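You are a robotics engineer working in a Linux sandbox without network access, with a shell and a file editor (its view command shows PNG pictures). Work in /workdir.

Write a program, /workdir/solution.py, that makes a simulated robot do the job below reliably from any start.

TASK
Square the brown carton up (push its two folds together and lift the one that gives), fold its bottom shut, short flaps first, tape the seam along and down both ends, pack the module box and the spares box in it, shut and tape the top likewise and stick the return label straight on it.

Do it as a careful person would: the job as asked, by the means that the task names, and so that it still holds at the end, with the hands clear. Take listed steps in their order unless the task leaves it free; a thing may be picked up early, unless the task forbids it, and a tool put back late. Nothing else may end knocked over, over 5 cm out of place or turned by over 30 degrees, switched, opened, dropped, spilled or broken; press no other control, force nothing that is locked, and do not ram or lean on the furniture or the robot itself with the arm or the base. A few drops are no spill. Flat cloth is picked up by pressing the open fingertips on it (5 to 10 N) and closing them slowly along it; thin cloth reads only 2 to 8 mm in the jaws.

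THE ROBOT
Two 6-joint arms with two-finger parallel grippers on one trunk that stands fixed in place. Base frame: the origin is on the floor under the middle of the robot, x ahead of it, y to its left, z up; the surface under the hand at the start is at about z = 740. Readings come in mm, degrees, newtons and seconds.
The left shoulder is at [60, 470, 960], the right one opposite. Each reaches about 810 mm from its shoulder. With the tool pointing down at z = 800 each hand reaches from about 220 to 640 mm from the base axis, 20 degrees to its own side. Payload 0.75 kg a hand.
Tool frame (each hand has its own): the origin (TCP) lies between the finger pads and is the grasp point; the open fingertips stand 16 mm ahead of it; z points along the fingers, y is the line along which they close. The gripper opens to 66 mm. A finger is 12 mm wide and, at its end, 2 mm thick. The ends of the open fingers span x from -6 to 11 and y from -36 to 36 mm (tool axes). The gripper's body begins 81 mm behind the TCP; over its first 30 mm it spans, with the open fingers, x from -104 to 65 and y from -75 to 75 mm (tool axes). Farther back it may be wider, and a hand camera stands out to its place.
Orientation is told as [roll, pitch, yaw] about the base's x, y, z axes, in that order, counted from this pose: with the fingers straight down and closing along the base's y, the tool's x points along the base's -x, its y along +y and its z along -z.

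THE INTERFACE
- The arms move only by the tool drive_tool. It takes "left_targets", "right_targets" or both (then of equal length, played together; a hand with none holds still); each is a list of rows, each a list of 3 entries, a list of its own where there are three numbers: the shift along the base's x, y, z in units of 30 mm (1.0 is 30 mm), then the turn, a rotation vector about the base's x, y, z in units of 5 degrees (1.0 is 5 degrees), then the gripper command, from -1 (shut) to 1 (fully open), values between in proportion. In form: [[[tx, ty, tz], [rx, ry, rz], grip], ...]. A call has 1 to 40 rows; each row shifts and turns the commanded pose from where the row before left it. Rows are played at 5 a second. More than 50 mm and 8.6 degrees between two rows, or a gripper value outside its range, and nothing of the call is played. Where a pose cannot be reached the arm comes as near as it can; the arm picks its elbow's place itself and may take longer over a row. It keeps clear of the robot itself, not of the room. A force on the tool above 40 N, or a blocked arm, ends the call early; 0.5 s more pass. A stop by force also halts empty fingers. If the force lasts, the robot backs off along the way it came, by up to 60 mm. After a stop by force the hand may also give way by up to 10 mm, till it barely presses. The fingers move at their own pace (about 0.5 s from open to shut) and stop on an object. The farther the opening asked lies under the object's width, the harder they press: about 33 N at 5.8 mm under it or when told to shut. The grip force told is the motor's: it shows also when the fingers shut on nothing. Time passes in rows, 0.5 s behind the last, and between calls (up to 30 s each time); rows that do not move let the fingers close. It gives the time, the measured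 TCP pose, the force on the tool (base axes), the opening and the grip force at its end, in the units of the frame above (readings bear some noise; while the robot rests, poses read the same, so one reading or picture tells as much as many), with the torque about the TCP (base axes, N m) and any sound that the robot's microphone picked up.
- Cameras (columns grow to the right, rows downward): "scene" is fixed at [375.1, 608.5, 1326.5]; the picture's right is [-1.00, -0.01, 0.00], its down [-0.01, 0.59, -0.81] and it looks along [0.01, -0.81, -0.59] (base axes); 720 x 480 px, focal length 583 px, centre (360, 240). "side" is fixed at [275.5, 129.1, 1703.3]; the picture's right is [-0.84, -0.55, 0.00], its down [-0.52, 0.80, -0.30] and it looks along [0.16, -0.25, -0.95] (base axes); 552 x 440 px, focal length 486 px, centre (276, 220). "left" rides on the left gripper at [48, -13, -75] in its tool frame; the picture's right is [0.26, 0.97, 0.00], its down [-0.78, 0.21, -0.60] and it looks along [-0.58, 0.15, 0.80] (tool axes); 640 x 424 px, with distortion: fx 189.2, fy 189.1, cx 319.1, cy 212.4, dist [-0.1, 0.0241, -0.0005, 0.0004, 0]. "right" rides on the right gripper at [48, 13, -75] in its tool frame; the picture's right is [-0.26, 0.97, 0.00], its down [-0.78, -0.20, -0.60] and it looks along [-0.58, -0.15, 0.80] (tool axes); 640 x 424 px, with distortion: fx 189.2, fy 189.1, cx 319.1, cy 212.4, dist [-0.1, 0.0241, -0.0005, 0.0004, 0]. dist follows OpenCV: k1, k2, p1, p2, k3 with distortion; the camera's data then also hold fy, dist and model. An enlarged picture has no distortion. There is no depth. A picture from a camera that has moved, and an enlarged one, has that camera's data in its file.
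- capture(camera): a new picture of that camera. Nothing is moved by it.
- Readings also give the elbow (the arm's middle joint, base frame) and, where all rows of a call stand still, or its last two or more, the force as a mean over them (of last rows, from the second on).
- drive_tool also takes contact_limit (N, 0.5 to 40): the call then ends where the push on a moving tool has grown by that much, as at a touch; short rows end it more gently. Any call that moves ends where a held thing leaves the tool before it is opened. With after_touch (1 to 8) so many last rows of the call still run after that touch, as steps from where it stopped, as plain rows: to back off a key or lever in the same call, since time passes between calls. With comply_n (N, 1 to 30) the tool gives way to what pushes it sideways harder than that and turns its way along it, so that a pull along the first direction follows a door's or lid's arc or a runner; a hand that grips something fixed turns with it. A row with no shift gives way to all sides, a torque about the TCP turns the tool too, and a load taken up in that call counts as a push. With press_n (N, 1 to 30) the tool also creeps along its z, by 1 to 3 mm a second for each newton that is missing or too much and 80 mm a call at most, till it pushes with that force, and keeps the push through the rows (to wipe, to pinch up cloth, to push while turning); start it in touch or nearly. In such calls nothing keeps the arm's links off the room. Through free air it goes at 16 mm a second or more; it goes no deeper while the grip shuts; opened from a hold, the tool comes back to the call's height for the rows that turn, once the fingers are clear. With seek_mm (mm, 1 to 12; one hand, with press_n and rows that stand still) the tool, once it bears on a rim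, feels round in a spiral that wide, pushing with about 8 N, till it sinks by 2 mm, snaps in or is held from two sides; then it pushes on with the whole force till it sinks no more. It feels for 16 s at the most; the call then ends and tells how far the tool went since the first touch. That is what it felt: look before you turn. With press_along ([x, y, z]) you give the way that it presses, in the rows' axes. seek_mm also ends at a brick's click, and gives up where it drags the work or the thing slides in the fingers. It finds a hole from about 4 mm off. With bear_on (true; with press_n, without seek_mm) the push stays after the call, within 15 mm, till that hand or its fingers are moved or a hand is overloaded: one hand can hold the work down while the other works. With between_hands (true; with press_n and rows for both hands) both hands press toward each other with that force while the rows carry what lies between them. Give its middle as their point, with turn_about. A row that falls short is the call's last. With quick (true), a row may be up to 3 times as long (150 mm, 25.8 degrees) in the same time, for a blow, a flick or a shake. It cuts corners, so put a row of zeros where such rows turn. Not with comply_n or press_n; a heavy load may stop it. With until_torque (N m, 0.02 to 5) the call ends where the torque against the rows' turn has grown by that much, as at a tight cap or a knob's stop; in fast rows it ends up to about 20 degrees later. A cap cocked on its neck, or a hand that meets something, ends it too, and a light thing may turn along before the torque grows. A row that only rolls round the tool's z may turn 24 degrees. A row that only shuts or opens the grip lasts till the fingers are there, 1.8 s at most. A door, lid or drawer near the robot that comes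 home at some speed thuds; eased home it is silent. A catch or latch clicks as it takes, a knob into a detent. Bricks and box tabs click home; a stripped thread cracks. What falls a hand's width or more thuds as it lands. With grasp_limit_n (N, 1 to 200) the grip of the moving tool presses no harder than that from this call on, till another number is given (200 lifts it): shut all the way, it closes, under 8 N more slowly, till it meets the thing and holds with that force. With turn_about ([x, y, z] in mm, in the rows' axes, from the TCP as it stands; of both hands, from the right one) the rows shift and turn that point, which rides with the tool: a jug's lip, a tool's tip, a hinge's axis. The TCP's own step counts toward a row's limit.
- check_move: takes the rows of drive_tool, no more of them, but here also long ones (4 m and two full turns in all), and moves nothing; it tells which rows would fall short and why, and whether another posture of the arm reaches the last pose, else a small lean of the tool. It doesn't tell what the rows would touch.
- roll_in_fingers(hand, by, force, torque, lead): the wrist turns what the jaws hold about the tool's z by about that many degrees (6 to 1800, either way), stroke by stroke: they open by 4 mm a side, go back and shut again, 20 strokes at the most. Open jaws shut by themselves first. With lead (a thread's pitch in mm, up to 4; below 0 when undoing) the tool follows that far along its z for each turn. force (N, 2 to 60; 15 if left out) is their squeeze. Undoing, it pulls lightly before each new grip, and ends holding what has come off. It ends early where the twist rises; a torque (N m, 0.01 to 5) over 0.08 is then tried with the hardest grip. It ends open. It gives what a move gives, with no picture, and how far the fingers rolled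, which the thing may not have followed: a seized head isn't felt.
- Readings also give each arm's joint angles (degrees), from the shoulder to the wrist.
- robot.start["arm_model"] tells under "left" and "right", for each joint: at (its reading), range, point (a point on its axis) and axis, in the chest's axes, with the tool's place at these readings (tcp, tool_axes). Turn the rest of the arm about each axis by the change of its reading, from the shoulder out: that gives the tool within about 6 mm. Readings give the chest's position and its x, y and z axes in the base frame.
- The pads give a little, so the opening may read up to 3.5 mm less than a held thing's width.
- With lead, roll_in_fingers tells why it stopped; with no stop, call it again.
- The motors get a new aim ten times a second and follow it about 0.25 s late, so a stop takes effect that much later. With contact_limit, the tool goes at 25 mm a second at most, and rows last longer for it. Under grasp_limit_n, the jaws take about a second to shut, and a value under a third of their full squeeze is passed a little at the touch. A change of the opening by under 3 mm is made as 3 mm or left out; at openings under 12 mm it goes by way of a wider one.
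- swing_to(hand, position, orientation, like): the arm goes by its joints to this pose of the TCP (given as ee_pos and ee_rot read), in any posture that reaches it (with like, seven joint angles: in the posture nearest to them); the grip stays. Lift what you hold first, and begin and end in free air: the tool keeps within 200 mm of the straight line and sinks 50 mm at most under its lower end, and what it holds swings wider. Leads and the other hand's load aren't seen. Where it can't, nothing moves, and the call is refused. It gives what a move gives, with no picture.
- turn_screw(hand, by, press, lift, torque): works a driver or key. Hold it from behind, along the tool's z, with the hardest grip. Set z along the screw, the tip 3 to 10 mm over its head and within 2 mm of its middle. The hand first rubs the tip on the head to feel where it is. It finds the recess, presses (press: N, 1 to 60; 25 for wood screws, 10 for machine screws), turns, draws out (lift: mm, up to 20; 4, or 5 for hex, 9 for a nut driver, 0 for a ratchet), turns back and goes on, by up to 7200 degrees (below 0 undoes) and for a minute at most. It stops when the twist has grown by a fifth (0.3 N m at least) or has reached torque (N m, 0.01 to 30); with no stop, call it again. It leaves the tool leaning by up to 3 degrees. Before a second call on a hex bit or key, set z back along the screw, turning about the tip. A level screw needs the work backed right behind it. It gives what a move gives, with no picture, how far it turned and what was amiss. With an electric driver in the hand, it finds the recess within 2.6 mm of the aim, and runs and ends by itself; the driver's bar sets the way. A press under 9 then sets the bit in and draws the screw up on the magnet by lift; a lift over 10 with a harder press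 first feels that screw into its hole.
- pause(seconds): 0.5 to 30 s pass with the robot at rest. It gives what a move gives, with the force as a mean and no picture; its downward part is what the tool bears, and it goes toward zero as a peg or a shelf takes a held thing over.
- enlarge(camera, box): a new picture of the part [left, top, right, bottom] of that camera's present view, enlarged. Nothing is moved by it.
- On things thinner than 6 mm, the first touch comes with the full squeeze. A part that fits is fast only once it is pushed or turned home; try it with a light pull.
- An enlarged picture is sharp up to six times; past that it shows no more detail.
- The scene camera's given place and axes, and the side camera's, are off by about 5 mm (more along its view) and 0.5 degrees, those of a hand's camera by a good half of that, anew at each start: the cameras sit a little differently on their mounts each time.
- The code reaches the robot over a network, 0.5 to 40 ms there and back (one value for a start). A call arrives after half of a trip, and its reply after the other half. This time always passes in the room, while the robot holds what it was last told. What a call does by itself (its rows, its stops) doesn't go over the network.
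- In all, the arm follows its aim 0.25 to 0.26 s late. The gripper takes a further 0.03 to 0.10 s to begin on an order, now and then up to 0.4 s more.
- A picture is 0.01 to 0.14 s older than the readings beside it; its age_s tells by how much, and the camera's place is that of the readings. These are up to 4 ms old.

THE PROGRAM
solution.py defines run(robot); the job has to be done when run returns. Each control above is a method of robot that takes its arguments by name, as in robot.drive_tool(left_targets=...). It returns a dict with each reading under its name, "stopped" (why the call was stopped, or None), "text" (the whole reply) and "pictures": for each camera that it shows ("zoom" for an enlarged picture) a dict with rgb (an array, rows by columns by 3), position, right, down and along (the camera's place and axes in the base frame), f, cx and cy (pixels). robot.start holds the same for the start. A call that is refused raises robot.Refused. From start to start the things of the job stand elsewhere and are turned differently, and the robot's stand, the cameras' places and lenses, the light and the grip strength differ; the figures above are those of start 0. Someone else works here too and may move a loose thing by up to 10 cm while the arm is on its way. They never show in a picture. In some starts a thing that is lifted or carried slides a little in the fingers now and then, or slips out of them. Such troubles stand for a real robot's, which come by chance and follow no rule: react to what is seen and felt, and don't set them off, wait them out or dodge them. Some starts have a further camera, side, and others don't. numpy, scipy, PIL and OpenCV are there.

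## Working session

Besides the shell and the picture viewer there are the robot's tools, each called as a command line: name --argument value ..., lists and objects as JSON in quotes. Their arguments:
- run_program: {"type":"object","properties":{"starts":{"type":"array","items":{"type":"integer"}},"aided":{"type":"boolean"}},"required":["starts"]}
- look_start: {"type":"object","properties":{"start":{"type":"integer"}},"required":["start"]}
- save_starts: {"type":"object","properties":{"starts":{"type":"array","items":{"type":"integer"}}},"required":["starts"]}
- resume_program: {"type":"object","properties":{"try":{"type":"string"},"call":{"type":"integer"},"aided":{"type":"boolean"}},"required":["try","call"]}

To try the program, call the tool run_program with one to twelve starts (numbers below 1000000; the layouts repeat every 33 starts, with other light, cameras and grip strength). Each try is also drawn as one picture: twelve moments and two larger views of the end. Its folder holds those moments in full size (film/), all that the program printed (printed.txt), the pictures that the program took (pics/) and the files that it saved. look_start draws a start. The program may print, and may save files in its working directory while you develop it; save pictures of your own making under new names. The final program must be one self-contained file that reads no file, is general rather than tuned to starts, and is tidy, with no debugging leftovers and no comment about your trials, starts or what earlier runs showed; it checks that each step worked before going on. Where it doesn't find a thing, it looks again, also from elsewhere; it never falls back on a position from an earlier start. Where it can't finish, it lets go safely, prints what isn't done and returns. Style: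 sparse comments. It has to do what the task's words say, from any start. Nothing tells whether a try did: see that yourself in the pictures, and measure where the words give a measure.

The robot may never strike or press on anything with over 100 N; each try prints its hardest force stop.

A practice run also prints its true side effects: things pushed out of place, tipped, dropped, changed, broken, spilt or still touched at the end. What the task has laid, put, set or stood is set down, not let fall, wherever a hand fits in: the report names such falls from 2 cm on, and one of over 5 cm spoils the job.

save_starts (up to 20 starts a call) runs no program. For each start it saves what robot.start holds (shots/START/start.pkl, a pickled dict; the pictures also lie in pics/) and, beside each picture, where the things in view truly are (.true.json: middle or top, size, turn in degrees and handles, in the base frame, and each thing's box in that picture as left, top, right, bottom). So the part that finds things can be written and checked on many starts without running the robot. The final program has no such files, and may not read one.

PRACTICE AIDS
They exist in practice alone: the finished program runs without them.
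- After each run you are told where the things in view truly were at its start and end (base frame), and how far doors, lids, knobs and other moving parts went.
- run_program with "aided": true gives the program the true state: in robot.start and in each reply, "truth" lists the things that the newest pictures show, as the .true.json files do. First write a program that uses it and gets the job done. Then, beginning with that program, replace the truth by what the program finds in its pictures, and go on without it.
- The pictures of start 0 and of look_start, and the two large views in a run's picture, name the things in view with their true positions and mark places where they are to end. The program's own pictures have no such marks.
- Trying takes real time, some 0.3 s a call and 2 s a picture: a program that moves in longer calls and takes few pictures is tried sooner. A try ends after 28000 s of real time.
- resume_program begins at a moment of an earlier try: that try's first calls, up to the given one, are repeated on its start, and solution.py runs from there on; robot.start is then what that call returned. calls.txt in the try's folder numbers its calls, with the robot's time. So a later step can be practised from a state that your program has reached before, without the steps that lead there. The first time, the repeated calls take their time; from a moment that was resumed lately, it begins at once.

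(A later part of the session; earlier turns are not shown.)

```bash
cd /workdir; cat src/see.py; cat src/shape.py; cat dev/sv.py dev/st.py
```

```text
# ---------------------------------------------------------------- finding things

CELL = 5.0
GRID = np.dstack(np.meshgrid(np.arange(100, 801, CELL), np.arange(-800, 701, CELL), indexing='ij'))


def level(z): return np.dstack([GRID, np.full(GRID.shape[:2], z)])


def cells(image, P):
    """The values of a map of the bench at these points."""
    i = np.clip(np.rint((P[..., :2] - GRID[0, 0]) / CELL), 0, A(GRID.shape[:2]) - 1).astype(int)
    return image[i[..., 0], i[..., 1]]


def spot(views, thing, near=None, within=150):
    """Match a thing's stencil with what the views show from above; returns its place and the share that matched."""
    shown = sum(v.shows(level(BENCH + thing.level)) for v in views)
    known = np.max([TINTED, colours('white')] + [c for c, _ in thing.stencil], axis=0)
    plan = shown / np.maximum(shown @ known, 0.7 + 0.1 * len(views))[..., None]
    maps = [(plan @ c).astype(np.float32) for c, _ in thing.stencil]
    likely = cv2.blur(maps[0], (21, 21))[::2, ::2] * (1 if near is None else norm(GRID[::2, ::2] - near[:2]) < within)
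    P = GRID[::2, ::2][likely >= max(0.3 * likely.max(), 0.01)]
    best = A([0.0, 0, 0]), 0.0
    for yaw in np.arange(-180, thing.period - 180, 7.5) if len(P) else ():
        shares = [cells(m, P[:, None] + points @ rz(yaw)[:2, :2].T).mean(1) for m, (_, points) in zip(maps, thing.stencil)]
        share = np.prod(shares, axis=0)**(1 / len(maps))
        if share.max() > best[1]:
            best = A([*P[share.argmax()], yaw]), share.max()
    return best


def first_hit(faces, eye, rays):
    """The nearest face that each ray meets (-1 for none), and how far along the ray."""
    n = np.cross(faces[:, 2] - faces[:, 0], faces[:, 3] - faces[:, 1])
    slope = rays @ n.T
    t = ((faces[:, 0] - eye) * n).sum(1) / np.where(np.abs(slope) < 1e-9, 1e-9, slope)
    hit = t > 0
    for i in range(4):
        m = np.cross(n, faces[:, (i + 1) % 4] - faces[:, i])
        hit &= ((eye - faces[:, i]) * m).sum(1) + t * (rays @ m.T) >= 0
    t = np.where(hit, t, np.inf)
    return np.where(hit.any(1), t.argmin(1), -1), t.min(1)


def on_edges(faces, edge, s):
    a, b = faces.reshape(-1, 3)[edge], np.roll(faces, -1, 1).reshape(-1, 3)[edge]
    return a + s[:, None] * (b - a)


def outline(view, T, faces, kinds):
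    """Points where a face borders on another surface: edge, place along it, pixel and outward normal."""
    eye, side = T[:3, 3], (np.roll(faces, -1, 1) - faces).reshape(-1, 3)
    count = np.minimum(norm(side) * view.f[0] / np.maximum(norm(faces.reshape(-1, 3) + side / 2 - eye), 60) / 6 + 0.7, 30).astype(int)
    edge = np.repeat(np.arange(len(side)), count)
    s = (np.arange(len(edge)) - np.repeat(np.cumsum(count) - count, count) + 0.5) / np.repeat(count, count)
    X = on_edges(faces, edge, s)
    uv = view.project(X, T)
    keep = ((X - eye) @ T[:3, 2] > 0.45 * norm(X - eye)) & (uv > 5).all(1) & (uv < A(view.rgb.shape[1::-1]) - 6).all(1)
    edge, s, X, uv = edge[keep], s[keep], X[keep], uv[keep]
    out = np.cross(side[edge], X - eye)
    out *= (0.02 / np.maximum(norm(out), 1e-9) * np.sign(((X - faces.mean(1)[edge // 4]) * out).sum(1)))[:, None]
    inner, outer = (first_hit(faces, eye, X - eye + k * out)[0] for k in (-1, 1))
    keep = (inner == edge // 4) & ((outer < 0) | (kinds[outer] != kinds[inner])) & INSIDE[kinds[inner]].any(1)
    along = view.project(X + 0.01 * side[edge], T) - uv
    normal = along[:, ::-1] * [1, -1] / np.maximum(norm(along), 1e-9)[:, None]
    normal *= np.sign(((view.project(X + out, T) - uv) * normal).sum(1))[:, None]
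    return edge[keep], s[keep], uv[keep], normal[keep]


def find_edges(view, uv, normal, kinds, reach, w=3):
    """How far along each normal the edge lies in the picture, how clear it is, and whether the place is in plain view."""
    t = np.arange(-reach - w, reach + w + 1.0)
    P, side = uv[:, None] + t[:, None] * normal[:, None], normal[:, None, ::-1] * [1, -1]
    line = sum(sample(view.image(), P + k * side) for k in (-1, 0, 1)) / 3
    own, other = (np.einsum('ijk,ik->ij', line[..., :-3], m[kinds]) for m in (INSIDE, OUTSIDE))
    n = len(t) - 2 * w
    score = sum(own[:, k:k + n] for k in range(w)) * sum(other[:, w + 1 + k:w + 1 + k + n] for k in range(w)) / w**2
    t, step = t[w:-w], norm(line[:, w + 1:w + 1 + n, -3:] - line[:, w - 1:w - 1 + n, -3:])**2
    best = (score * np.exp(-0.2 * (t / reach)**2)).argmax(1)
    step *= np.abs(np.arange(n) - best[:, None]) <= 2
    return (step * t).sum(1) / np.maximum(step.sum(1), 1e-6), score[np.arange(len(uv)), best], (own + other).mean(1) > 0.7


def jacobian(f, x):
    r = f(x)
    return r, np.column_stack([(f(x + 0.01 * e) - r) / 0.01 for e in np.eye(len(x))])


def fit(views, things, cameras=(), reaches=(16, 10, 6, 4, 3), others=()):
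    """Move the things, and correct the cameras, till the outlines lie on the edges in the pictures."""
    x = np.concatenate([t.x for t in things] + [c.error for c in cameras])
    prior = np.concatenate([t.x for t in things] + [0 * c.error for c in cameras])
    sigma = np.concatenate([t.sigma for t in [*things, *cameras]])
    cuts, free = np.cumsum([len(t.sigma) for t in [*things, *cameras]])[:-1], sigma > 0
    kinds = np.concatenate([t.kinds for t in [*things, *others]])
    owner = np.concatenate([[i] * len(t.kinds) for i, t in enumerate([*things, *others])])

    def scene(values):
        x[free] = values
        parts = np.split(x, cuts)
        errors = dict(zip(cameras, parts[len(things):]))
        return (np.concatenate([t.faces(p) for t, p in zip(things, parts)] + [t.faces(t.x) for t in others]),
                [v.pose(errors.get(v.camera)) for v in views])

    def misses(values):
        faces, poses = scene(values)
        return np.concatenate([((v.project(on_edges(faces, edge, s), T) - uv) * normal).sum(1)
                               for v, T, (edge, s, uv, normal, _) in zip(views, poses, found)])

    now = x[free]
    for reach in reaches:
        faces, poses = scene(now)
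        found, absent = [], []
        for v, T in zip(views, poses):
            edge, s, uv, normal = outline(v, T, faces, kinds)
            off, score, plain = find_edges(v, uv, normal, kinds[edge // 4], reach) if len(uv) else (s, s, s > 0)
            absent += list(owner[edge // 4][plain & (score <= 0.25)])
            keep = (score > 0.25) & (owner[edge // 4] < len(things))
            found.append([a[keep] for a in (edge, s, uv + off[:, None] * normal, normal, score)])
        score = np.concatenate([f[4] for f in found])
        r, J = jacobian(misses, now)
        step = 0 * now
        for c in np.geomspace(reach, max(0.8, reach / 6), 8):
            weight = score / (1 + ((r + J @ step) / c)**2)**2 / max(1.5, reach / 3)**2
            H = (J.T * weight) @ J + np.diag(sigma[free]**-2.0)
            step = -np.linalg.solve(H, (J.T * weight) @ r + (now - prior[free]) / sigma[free]**2)
        now = now + step
    x[free] = now
    good = owner[np.concatenate([f[0] for f in found]) // 4][np.abs(r + J @ step) < 2]
    for i, (thing, part) in enumerate(zip(things, np.split(x, cuts))):
        thing.x, thing.support = part, int((good == i).sum())
        thing.match = thing.support / (thing.support + absent.count(i) + 5)
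    for camera, part in zip(cameras, np.split(x, cuts)[len(things):]):
        camera.error = part


def align(views, things):
    """A first correction of the cameras, from where each picture by itself shows the things."""
    cameras = list(dict.fromkeys(v.camera for v in views))
    seen = []
    for v in views:
        for i, thing in enumerate(things):
            x, share = spot([v], thing)
            if share > 0.72:
                X = at(place(x), [*thing.stencil[0][1].mean(0), thing.level])
                seen.append((v, i, v.project(X), X))
    start = A([np.median([X for _, k, _, X in seen if k == i] or [np.zeros(3)], axis=0) for i in range(len(things))])
    sigma = np.concatenate([np.tile([60, 60, 1], len(things))] + [c.sigma + 1e-6 for c in cameras])

    def misses(u):
        x = u * sigma
        errors, places = dict(zip(cameras, x[start.size:].reshape(len(cameras), -1))), start + x[:start.size].reshape(-1, 3)
        return np.concatenate([(v.project(places[i], v.pose(errors[v.camera])) - uv) * 150 / v.f for v, i, uv, _ in seen])

    if len(seen) < 8:
        return
    u = np.zeros(len(sigma))
    for c in (30, 20, 10, 6, 4, 4):
        r, J = jacobian(misses, u)
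        weight = np.repeat(1 / (1 + (norm(r.reshape(-1, 2)) / c)**2)**2, 2) / 4
        u -= np.linalg.solve((J.T * weight) @ J + np.eye(len(u)), (J.T * weight) @ r + u)
    for camera, error in zip(cameras, (u * sigma)[start.size:].reshape(len(cameras), -1)):
        camera.error = error


def heights(views, things):
    """The bench's front edge, and how high whatever else may stand: space is free where bench shows through it."""
    Z = A([1, 15, 30, 45, 65, 90, 120, 160, 210, 280.0])
    free = np.zeros((len(Z), *GRID.shape[:2]), bool)
    beside = cv2.dilate(Room(0 * GRID[..., 0], things).reliefs[..., -1], np.ones((7, 7))) > 0
    for v in views:
        bench, T = (v.image()[..., :-3] @ colours('bench') > 0.7).astype(np.uint8), v.pose()
        known = bench.copy()
        for face in np.concatenate([t.faces(t.x) for t in things]):
            if ((face - T[:3, 3]) @ T[:3, 2] > 0.4 * norm(face - T[:3, 3])).all():
                rim = v.project(rims(face[None], 20), T).round().astype(np.int32)
                cv2.polylines(cv2.fillPoly(known, [rim], 1), [rim], True, 1, 9)
        clear = cv2.erode(np.dstack([bench, known]), np.ones((5, 5))).astype(np.float32)
        for i, z in enumerate(Z):
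            seen = sample(clear, np.clip(v.project(level(BENCH + z), T), -9, 9999)) > 0.9
            free[i] |= np.where(beside, seen[..., 1], seen[..., 0])
    free[0] &= free[1]  # shiny parts mirror the bench in their sides
    free[-1] = True
    x, y = GRID[:, 0, 0], GRID[0, :, 1]
    bench = cv2.morphologyEx(free[0].astype(np.uint8), cv2.MORPH_OPEN, np.ones((7, 7)))
    front = np.median(x[bench[:, np.abs(y + 100) < 300].argmax(0)])
    right = y[bench[np.abs(x - front - 150) < 100].argmax(1)].max()
    return front, (Z[free.argmax(0)] - 1) * (GRID > [front + 20, right + 30]).all(-1)


class Room:
    """How far points keep from what stands on the bench, up to 30 mm."""

    def __init__(self, unknown, things):
        relief = np.where(unknown > 0, unknown + BENCH, 0).astype(np.float32)
        for face in (face for t in things for face in t.faces(t.x)):
            cover = np.zeros_like(relief)
            cv2.fillConvexPoly(cover, ((face[:, :2] - GRID[0, 0]) / CELL * 16).astype(np.int32)[:, ::-1].copy(), face[:, 2].max(), shift=4)
            relief = np.maximum(relief, cover)
        self.reliefs = np.dstack([cv2.dilate(relief, cv2.getStructuringElement(cv2.MORPH_ELLIPSE, (n, n))) for n in range(1, 13, 2)])
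        self.wide = cv2.dilate(relief, cv2.getStructuringElement(cv2.MORPH_ELLIPSE, (17, 17))).clip(
            np.where(GRID[..., 0] < TRUNK[0] + 25, TRUNK[1] - 12, BENCH + 35))

    def floor(self, P): return cells(self.wide, P) + 20

    def __call__(self, P):
        return np.maximum(P[..., 2:] - cells(self.reliefs, P), CELL * np.arange(6)).min(-1).clip(0, 30)


def tape_shows(views, U, end):
    """Whether the middle of that end wall differs in colour from its sides, down to 30 mm below the rim; None if unseen."""
    P = at(U, np.dstack(np.broadcast_arrays(104 * end, np.r_[-56:-40:4, -8:8:2, 44:60:4], np.arange(-34, -11, 2)[:, None])))
    contrasts = []
    for v in views:
        seen = sample(v.rgb * v.camera.gain, np.clip(v.project(P), -9, 9999))
        if unit(v.pose()[:3, 3] - P[0, 8]) @ U[:3, 0] * end > 0.3 and (chroma(seen).sum(-1) > 0.1).mean() > 0.95:
            left, a, b, right = np.log(seen.reshape(3, 4, 4, 4, 3).mean((1, 3)) + 4).swapaxes(0, 1)
            contrasts.append(norm(a + b - left - right).min() / 2)
    return bool(max(contrasts) > 0.12) if contrasts else None

# ---------------------------------------------------------------- shapes

CUBE = A([[x, y, z] for x in (-1, 1) for y in (-1, 1) for z in (-1, 1)], float)[
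    [[0, 1, 3, 2], [4, 6, 7, 5], [0, 4, 5, 1], [2, 3, 7, 6], [0, 2, 6, 4], [1, 5, 7, 3]]]
TINTED = colours(*COLOURS[:7])
SURFACES = {'card': (colours('card', 'tape'), TINTED - colours('card', 'tape')),
            'pink': (colours('pink'), TINTED - colours('pink')),
            'green': (colours('green'), TINTED - colours('green')),
            'blue': (colours('blue'), TINTED - colours('blue', 'pale')),
            'tape': (colours('tape'), TINTED - colours('tape')),
            'dark': (colours('dark'), colours('bench')),
            'white': (colours('white', 'grey'), colours('dark', 'bench', 'card', 'tape')),
            'other': (colours(), colours())}
INSIDE, OUTSIDE = A(list(SURFACES.values())).transpose(1, 0, 2)


def block(centre, size): return CUBE * A(size) / 2 + centre


def drum(centre, radius, z0, z1, n=20):
    a = np.arange(n + 1) * 360 / n
    low, high = (np.column_stack([centre[0] + radius * cd(a), centre[1] + radius * sd(a), 0 * a + z]) for z in (z0, z1))
    return A([[low[i], low[i + 1], high[i + 1], high[i]] for i in range(n)] +
             [[[*centre[:2], z1], *high[i:i + 3]] for i in range(0, n, 2)])


def rims(faces, gap):
    """Points along the edges of these faces."""
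    ends = zip(faces.reshape(-1, 3), np.roll(faces, -1, 1).reshape(-1, 3))
    return np.vstack([np.linspace(a, b, int(norm(b - a) / gap) + 1, endpoint=False) for a, b in ends])


def cloud(faces, gap): return np.unique(rims(faces, gap).round(), axis=0)


def circle(centre, radius):
    a = np.arange(0, 360, 18)
    return np.column_stack([cd(a), sd(a)]) * radius + centre


def border(centre, size):
    corners = A([[-1, -1], [1, -1], [1, 1], [-1, 1], [-1, -1]]) * A(size) / 2 + centre
    return np.vstack([np.linspace(a, b, int(norm(b - a) * 16 / sum(size)) + 2, endpoint=False) for a, b in zip(corners, corners[1:])])


class Thing:
    """A thing on the bench at `x` (x, y, yaw). `parts` are its faces, `stencil` is how it looks from above."""

    def __init__(self, name, period, parts, stencil=(), level=17.0):
        self.name, self.period, self.parts, self.stencil, self.level = name, period, parts, stencil, level
        self.x, self.sigma = None, A([15.0, 15, 8])
        self.kinds = np.concatenate([[list(SURFACES).index(kind)] * len(faces) for kind, faces in parts])
        self.local = np.concatenate([faces for _, faces in parts])

    def pose(self, x=None): return place(self.x if x is None else x)
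    def faces(self, x): return at(self.pose(x), self.local)


def box(name, colour, size):
    size = A(size, float)
    thing = Thing(name, 180, [(colour, block([0, 0, size[2] / 2], size))],
                  [(colours(colour), border(0, size[:2] - 3)), (colours(colour, 'white', 'grey'), border(0, size[:2] - 30)),
                   (SURFACES[colour][1], border(0, size[:2] + 40))], size[2] * 0.7)
    thing.size = size
    return thing


ROLLER, ROLL, HANDLE = A([141.5, -51, 0]), A([35, 9, 0]), A([-89.5, -17.5, 0])


def tape_gun():
    mid = A([0, 0, 29])
    strip = block(mid, [105, 1, 48]) @ rz(-42).T + [112, -3, 0]
    plate = A([[[-45, -30, 2], [135, -58, 2], [60, 30, 2], [-45, 12, 2]]], float)
    return Thing('tape gun', 360,
                 [('blue', block(HANDLE + mid, [128, 19.5, 30])), ('tape', drum(ROLL, 53.8, 5, 53)), ('blue', drum(ROLL, 37, 52, 53.5)),
                  ('other', drum(ROLLER, 12.5, 5, 53, 8)), ('other', strip), ('other', plate)],
                 [(colours('tape'), circle(ROLL[:2], 47)), (colours('blue'), circle(ROLL[:2], 22)),
                  (colours('blue'), border(HANDLE[:2], (110, 6))), (SURFACES['blue'][1], border(HANDLE[:2] - [15, 0], (135, 60)))], 45.0)


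def label_feeder():
    return Thing('label feeder', 360, [('dark', block([0, 37, 37], [118, 108, 74])), ('white', block([0, 0, 75], [64.5, 101, 0.4]))],
                 [(colours('white', 'grey'), border(0, (52, 88))), (colours('dark'), border([0, 44], (96, 76))[10:]),
                  (TINTED, border([0, 20], (165, 185)))], 75.0)


def held_label():
    """It droops from the fingertips, which are at its origin."""
    y, z = A([-15.5, 18, 51, 84]), [0, 0, -6.1, -13.5]
    P = np.stack([np.column_stack([0 * y + x, y, z]) for x in (-32.5, 32.5)], 1)
    return Thing('label', 180, [('white', np.concatenate([P[:-1], P[1:, ::-1]], 1))])


def stuck_label(high, x):
    label = Thing('label', 180, [('white', block([0, 0, high], [64.5, 101, 0.4]))],
                  [(colours('white', 'grey'), border(0, (52, 88))), (TINTED, border(0, (76, 112)))], high)
    label.x = A(x)
    return label


def flat_carton(x=None):
    carton = Thing('carton', 180, [('card', block([69.5, 0, 6], [335, 238, 8]))],
                   [(colours('card'), border([70, 0], (315, 218))), (SURFACES['card'][1], border([70, 0], (360, 262)))], 10.0)
    carton.x, carton.state = x, 'flat'
    return carton


class Tube(Thing):
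    """The opened carton. Behind its place, `x` has the angle of its walls, then how far the flaps at its
    free end are folded in: those at -y, +x, +y and -x."""

    def __init__(self, state, x, square=90.0, flaps=(0, 0, 0, 0), taped=False):
        self.name, self.state, self.taped, self.period = 'carton', state, taped, 180
        self.x = A([*x[:3], square, *flaps], float)
        self.sigma = A([15, 15, 8, 0 if state == 'upright' or taped else 6] + [0 if state == 'lying' or taped else 10] * 4, float)
        self.kinds = np.zeros(72, int)
        size = A([207, 240 if state == 'lying' else 147])
        self.stencil, self.level = [(SURFACES['card'][0], border(0, size - 20)), (SURFACES['card'][1], border(0, size + 50))], 10.0

    def middle(self, x=None):
        x = self.x if x is None else x
        if self.state == 'lying':
            return place(x) @ tf([70 * cd(x[3]), 0, 3.5 + 70 * sd(x[3])], rx(90))
        return up(place(x), 120 if self.state == 'inverted' else 51.5)

    def rim(self, x=None): return up(self.middle(x), 48)

    def face(self, yaw):
        """Of the two equal ways to name the carton's sides, take the one nearer to that yaw."""
        if abs(wrap(self.x[2] - yaw)) > 90:
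            self.x[4:] = np.roll(self.x[4:], 2)
        self.x[2] = yaw + wrap(self.x[2] - yaw, 180)

    def faces(self, x):
        corners = A([[u * 100 + v * 70 * cd(x[3]), v * 70 * sd(x[3]), 0] for u, v in ((-1, -1), (1, -1), (1, 1), (-1, 1))])
        out, M = [], self.middle(x)
        for i, (p, q) in enumerate(zip(corners, np.roll(corners, -1, 0))):
            u, length, high = unit(q - p), norm(q - p), 44.5 if i % 2 else 48
            wall = M @ tf((p + q) / 2 + 1.75 * np.cross(u, EZ), np.column_stack([u, np.cross(EZ, u), EZ]))
            out.append(at(wall, block(0, [length + 2, 3.5, 2 * high])))
            for s, a in ((1, x[4 + i]), (-1, 90 if self.state == 'upright' else 0)):
                out.append(at(wall @ tf([0, 0, s * high], rx(-s * a)), block([0, 0, s * (119 - high) / 2], [length - 4, 3.5, 119 - high])))
        return np.concatenate(out)


def variants(carton):
    """The states that the carton may have got into."""
    x, state = carton.x[:3], carton.state
    if state in ('flat', 'lying'):
        return [flat_carton(x), *(Tube('lying', x, a) for a in (20, 50, 85)), Tube('inverted', x, 85)]
    if carton.taped:
        return [Tube('upright', x)] if state == 'inverted' else []
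    return [Tube(state, x, 88, flaps * 2) for flaps in ((-25, 0), (0, 50), (55, 85), (90, 90))] + [
        Tube(state, x, 88, (a, 85, 70 - a, 85)) for a in (10, 60)] + [Tube(state, x, 60)] * (state == 'inverted')


class Held(Thing):
    """A thing that rides with the tool; `x` is how it has slid in the fingers."""

    def __init__(self, thing, hand, in_hand, pitch):
        super().__init__(thing.name, thing.period, thing.parts)
        self.hand, self.in_hand, self.x, self.sigma = hand, in_hand, A([0, 0, 0, 0, pitch, 0.0]), A([5, 1, 5, 1, 6, 1.0])

    def pose(self, x=None): return nudge(self.hand, self.x if x is None else x) @ self.in_hand


BODY = cloud(np.vstack([block([0, 0, -94], [36, 146, 32]), block([47.5, 0, -87.5], [35, 60, 45]),
                        block([-61, 0, -117.5], [86, 48, 45]), block([0, 0, -170], [60, 60, 120])]), 20)


def hand_cloud(way, opening=0.0):
    fingers = [[x, s * (opening / 2 + 2 + 0.445 * min(d, 70)), 16 - d] for d in range(0, 90, 14) for s in (-1, 1) for x in (-4 - d / 7, 9 + d / 10)]
    return np.vstack([at(T, np.vstack([BODY, fingers])) for T in dense(way, 25, 12)])


OUTLINE = hand_cloud([np.eye(4)], 66)


def arm_cloud(h, Q, outline=OUTLINE):
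    """Points on the whole arm at each of these joint angles."""
    out = []
    for T, P, _ in (chain(h, q) for q in Q):
        links = np.vstack([np.linspace(P[0], P[2], 7), np.linspace(P[2], P[3], 7)])
        out += [at(T, outline), (links[:, None] + 40 * np.vstack([np.eye(3), -np.eye(3)])).reshape(-1, 3)]
    return np.vstack(out)


def swept(h, way, outline=OUTLINE):
    Q = [q for q in (ik(h, T) for T in dense(way, 40, 15)) if q is not None]
    if not Q:
        raise Trouble(f'the {h} arm cannot get there')
    return arm_cloud(h, Q, outline)


def gap(P, Q): return min(cKDTree(P).query(Q, distance_upper_bound=100)[0].min(), 100)
exec(open('/workdir/dev/st.py').read())
def survey_views(run):
    job=state(run,26); P=pics(run); E=sees(run)
    mount={v.camera.name:v.mount for v in E[0]['views']}
    out=[]
    for n,f in P.items():
        if n>26: break
        d=json.load(open(f[:-3]+'json')); h=f.split('_')[-1][:-4]; d['rgb']=rgb(f)
        if h=='scene': v=View(d,job.scene)
        else:
            R=Rotation.from_matrix(np.column_stack([d[k] for k in ('right','down','along')])).as_matrix()
            T=tf(d['position'],R)@inv(mount[h]); v=View(d,job.arm[h].camera,ik(h,T,ease(h,[T])[1]),T)
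        v.n=n; out.append(v)
    return job,out
import glob, time, sys, json
from PIL import Image
for f in 'base view shape see arm ways plan know job hook'.split(): exec(open(f'/workdir/src/{f}.py').read())
np.set_printoptions(suppress=True, linewidth=220, precision=1)
def rundir(run): return glob.glob(f'/workdir/runs/{run}*')[0]
def state(run, n):
    S = pickle.load(open(rundir(run) + '/log.pkl', 'rb'))[1]
    d = thaw([s for s in S.values() if pickle.loads(s)[0] == n][0])[2]
    job = object.__new__(Job); job.__dict__.update(d); return job
def sees(run): return thaw(open(rundir(run) + '/log.pkl', 'rb').read())[0]
def pics(run):
    shots = pickle.load(open(rundir(run) + '/log.pkl', 'rb'))[2]
    files = sorted(glob.glob(rundir(run) + '/pics/*.png'), key=lambda f: int(f.split('/')[-1].split('_')[0]))[-len(shots):]
    assert all(f.endswith(c + '.png') for f, (_, c) in zip(files, shots))
    return {n: f for f, (n, _) in zip(files, shots)}
def rgb(f): return A(Image.open(f).convert('RGB'))
def lit(run, views):
    P = pics(run)
    for v in views: v.rgb = rgb(P[v.n])
    return views
def sheet(ims, cols, out='/tmp/o.png'):
    h, w = max(i.shape[0] for i in ims), max(i.shape[1] for i in ims); W = np.zeros((h * -(-len(ims) // cols), w * cols, 3), np.uint8)
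    for k, i in enumerate(ims): W[k // cols * h:k // cols * h + i.shape[0], k % cols * w:k % cols * w + i.shape[1]] = i
    Image.fromarray(W).save(out)
```

```bash
cd /workdir; ls runs | tail -60; ls runs/153_start237; cat src/hook.py | head -120; ls shots | wc -l
```

```text
139_start147
139_start151
139_start156
139_start157
139_start160
140_start147
141_start147
142_start140
142_start145
142_start147
142_start149
142_start150
142_start160
143_start149
144_start147
145_start140
146_start200
146_start201
146_start202
146_start203
146_start204
146_start205
147_start206
147_start207
147_start208
147_start209
147_start215
147_start236
148_start208
149_start210
149_start211
149_start212
149_start213
149_start216
149_start241
150_start214
150_start217
150_start218
150_start219
150_start220
150_start221
150_start222
150_start243
151_start223
151_start224
151_start225
151_start226
151_start227
151_start228
151_start229
151_start230
151_start231
151_start232
152_start233
152_start234
152_start235
152_start237
152_start238
152_start262
153_start237
calls.txt
film
film.png
log.pkl
log.txt
pics
printed.txt
solution.py


# ======== development hooks
import pickle, time, traceback, base64, zlib, copy, io
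np.set_printoptions(suppress=True, linewidth=200)
class Dev:
    n = 0; log = []; now = {}; out = None; states = {}; STATE = None; override = (); last = 99; pics = 0; tries = 3; first = 0; instead = None; watch = (); shots = []; quiet = False
def say(*a):
    if Dev.out is None: Dev.out = open('log.txt', 'w')
    t = ' '.join(map(str, a)).replace('. ', ' ').replace('.]', ']').replace('[ ', '[')
    while '  ' in t: t = t.replace('  ', ' ')
    print(f'[{Dev.n}]', t.replace('[ ', '['), file=Dev.out, flush=True)
_call = Arms.call
def call(self, name, **k):
    Dev.n += 1
    r = _call(self, name, **k)
    Dev.reply = r
    if name == 'capture': Dev.shots.append((Dev.n, k['camera']))
    if name == 'capture': Dev.now.update({t['name']: t for t in r.get('truth', [])})
    if name in ('drive_tool', 'swing_to'):
        Dev.now = {}
        hs = [h for h in HANDS if h + '_targets' in k or k.get('hand') == h]
        extra = [f'{a}: {b}'[:150] for a, b in r.items() if not any(w in a for w in ('_ee_', 'contact_force', 'moment', 'gripper_width', 'grip_force', 'joint', 'elbow', 'chest', 'text', 'clock', 'truth', 'pictures', 'mean force', 'so far', 'stopped in')) and b is not None]
        if 'out of reach' in r['text']: extra.append(r['text'][r['text'].index('out of reach'):][:160].replace('\n', ' '))
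        fr = [f for f in traceback.extract_stack() if f.name not in ('call', 'go', 'move', 'enter', 'travel', 'hop', 'settle', 'approach', 'stand_by', 'find', 'feel')][-1]
        say(f'{fr.name[:6]}:{fr.lineno}', 'hop' if name == 'swing_to' else '', ' | '.join(f"{h[0]} {tip(self.arm[h].pose()).round()} e{self.arm[h].miss().round()} {norm(turn_between(self.arm[h].goal, self.arm[h].pose())):.0f}d F{A(r[h + '_contact_force']).round()} w{r[h + '_gripper_width']}" for h in hs), *extra)
        if fr.name in Dev.watch and not Dev.now:
            Dev.n += 1; Dev.shots.append((Dev.n, 'scene')); t = true_carton({t['name']: t for t in _call(self, 'capture', camera='scene')['truth']})
            if t: say('   true', t[0][:3, 3].round(), f'yaw{yaw_of(t[0]):.0f} rise{np.degrees(np.arcsin(t[0][2, 0])):.0f} a{t[1]:.0f}', *(f'{k}{v[1]:.0f}' for k, v in t[2].items() if abs(v[1]) > 3))
    return r
Arms.call = call
_look = Arms.look
def look(self, h):
    v = _look(self, h); v.n = Dev.n; return v
Arms.look = look
NAMES = {'brown carton': 'fw', **{f'brown carton {n} wall': n[0] + 'w' for n in ('left', 'right', 'back')},
         **{f'brown carton {n} {e} flap': n[0] + e[0] for n in ('left', 'right', 'back', 'front') for e in ('top', 'bottom')}}
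def true_carton(now):
    t = {NAMES[n]: v for n, v in now.items() if n in NAMES}
    if len(t) < 3: return None
    a = ([t[n]['now'] for n in ('lw', 'rw') if n in t] + [180 - t[n]['now'] for n in ('bw',) if n in t] + [90])[0]
    c = [A([-100, 0, 3.5]), A([100, 0, 3.5])]; c += [c[1] + 140 * A([cd(a), 0, sd(a)]), c[0] + 140 * A([cd(a), 0, sd(a)])]
    M, hinge = {}, {}
    for i, n in enumerate('frbl'):
        p, q = c[i], c[(i + 1) % 4]; u = unit(q - p); m = np.cross(u, EY); H = 44 if i % 2 else 48
        W = tf((p + q) / 2 - 1.75 * m - (c[0] + c[2]) / 2, np.column_stack([u, EY, m])); M[n + 'w'] = W[:3, 3]
        for e, s in (('b', -1), ('t', 1)):
            hinge[n + e] = at(W, [0, s * H, 0])
            if n + e in t: M[n + e] = at(W @ tf([0, s * H, 0], rx(s * t[n + e]['now'])), [0, s * 36, 0])
    P, Q = A([M[n] for n in t]), A([t[n]['centre'] for n in t], float)
    R = Rotation.align_vectors(Q - Q.mean(0), P - P.mean(0))[0].as_matrix(); B = tf(Q.mean(0) - R @ P.mean(0), R)
    return B, a, {n: (at(B, p), t[n]['now'] if n in t else np.nan) for n, p in hinge.items()}
def true_x(thing, now):
    if thing.name == 'carton':
        r = true_carton(now)
        if r is None: return None, ''
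        B, a, flaps = r; state = getattr(thing, 'state', 'flat')
        if state in ('flat', 'lying'):
            C = B @ tf([-70 * cd(a), 0, -3.5 - 70 * sd(a)]); x = A([*C[:2, 3], yaw_of(C), a, 0, 0, 0, 0])
            return x[:len(thing.x)], f'z{C[2, 3]:.0f} a{a:.0f} up{B[2, 2]:.2f}'
        x = A([*B[:2, 3], thing.x[2] + wrap(yaw_of(B) - thing.x[2], 180), a if B[2, 1] < 0 else 180 - a, 0, 0, 0, 0]); U = place(x, B[2, 3] + 46)
        for i, p in enumerate(([0, -72, 0], [102, 0, 0], [0, 72, 0], [-102, 0, 0])): x[4 + i] = min(flaps.values(), key=lambda f: norm(f[0] - at(U, p)))[1]
        return x, f'z{B[2, 3]:.0f} up{B[2, 1]:.3f}'
    g = now.get({'tape gun': 'blue tape gun', 'label feeder': 'return label', 'label': 'return label'}.get(thing.name, thing.name))
    if g is None: return None, ''
    return A([*g['centre'][:2], thing.x[2] + wrap(g['yaw'] - thing.x[2], thing.period)]), f"z{g['centre'][2]:.0f} t{g['tilt']}"
def light(views):
    out = []
    for v in views:
        w = copy.copy(v); w.rgb = w.sorted = None; w.camera = copy.deepcopy(v.camera); out.append(w)
    return out
_locate = Watcher.locate
def locate(self, thing, views, within=130):
    e = dict(n=Dev.n, thing=copy.deepcopy(thing), others=copy.deepcopy(self.things(thing)), views=light(views), now=dict(Dev.now))
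    ok = _locate(self, thing, views, within); x, note = true_x(thing, Dev.now); e.update(true=x, got=thing.x.copy()); Dev.log.append(e)
    if ok or not Dev.quiet: say('SEE', thing.name, getattr(thing, 'state', ''), thing.x.round(), f'm{thing.match:.2f} s{thing.score:.0f}', '' if ok else 'LOST', *(('err', (thing.x - x).round(), note) if x is not None else ()))
    if x is not None and (getattr(thing, 'state', thing.name) in Dev.override): thing.x = np.where(np.isnan(x), thing.x, x); return True
    return ok
Watcher.locate = locate
_likeliest = Watcher.likeliest
def likeliest(self, views, variants, within=130):
    if len(variants) == 1: return _likeliest(self, views, variants, within)
    global say
    keep, said = say, []
    say = lambda *a: said.append(a)
    try: t = _likeliest(self, views, variants, within)
    finally: say = keep
    say(*said[variants.index(t) if t else 0], 'of', [int(v.score) for v in variants]); return t
Watcher.likeliest = likeliest
_in_hand = Watcher.in_hand
def in_hand(self, h, thing, grip, *cameras):
    G = _in_hand(self, h, thing, grip, *cameras); D = G @ inv(grip); g = Dev.now.get({'tape gun': 'blue tape gun'}.get(thing.name, thing.name)); T = self.arm[h].pose() @ G
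    note = ''
    if g and 'gun' in thing.name: note = f"err centre {((at(T, [0, 0, 29]) - g['centre']) @ T[:3, :3]).round()} handle {((at(T, [-93, -16, 29]) - g['handles'][0]) @ T[:3, :3]).round()}"
    elif thing.name == 'label':
        g = Dev.now.get('return label'); note = g and f"err {(T[:3, 3] - g['centre']).round()} yaw {wrap(yaw_of(T) - g['yaw'], 180):.0f} tilt {np.degrees(np.arccos(T[2, 2])):.0f} vs {g['tilt']}"
    elif g: note = f"err {(at(T, [0, 0, thing.size[2] / 2]) - g['centre']).round()} yaw {wrap(yaw_of(T) - g['yaw'], 180):.0f} tilt {g['tilt']}"
    say('HELD', thing.name, f'm{thing.match:.2f}', D[:3, 3].round(1), vr(D[:3, :3]).round(1), note); return G
Watcher.in_hand = in_hand
class Loader(pickle.Unpickler):
    def find_class(self, module, name): return globals()[name] if name in ('Arm', 'Camera', 'Thing', 'Tube', 'View', 'Held') else super().find_class(module, name)
class Saver(pickle.Pickler):
    def reducer_override(self, o):
        if type(o).__name__ in ('Arm', 'Camera', 'Thing', 'Tube', 'View', 'Held'):
            import types
            return types.SimpleNamespace, (), {**{k: v for k, v in o.__dict__.items() if k != 'reply'}, 'cls': type(o).__name__}
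        return NotImplemented
def freeze(o):
    f = io.BytesIO(); Saver(f).dump(o); return f.getvalue()
def thaw(data):
    import types
    memo = {}
    def fix(o):
        if isinstance(o, types.SimpleNamespace):
            if id(o) not in memo:
                n = memo[id(o)] = object.__new__(globals()[o.cls]); n.__dict__.update({k: fix(v) for k, v in o.__dict__.items() if k != 'cls'})
            return memo[id(o)]
        if isinstance(o, dict): return {k: fix(v) for k, v in o.items()}
        return type(o)(map(fix, o)) if isinstance(o, (list, tuple)) else o
    keep = pickle.loads(data); return fix(keep)
40
```

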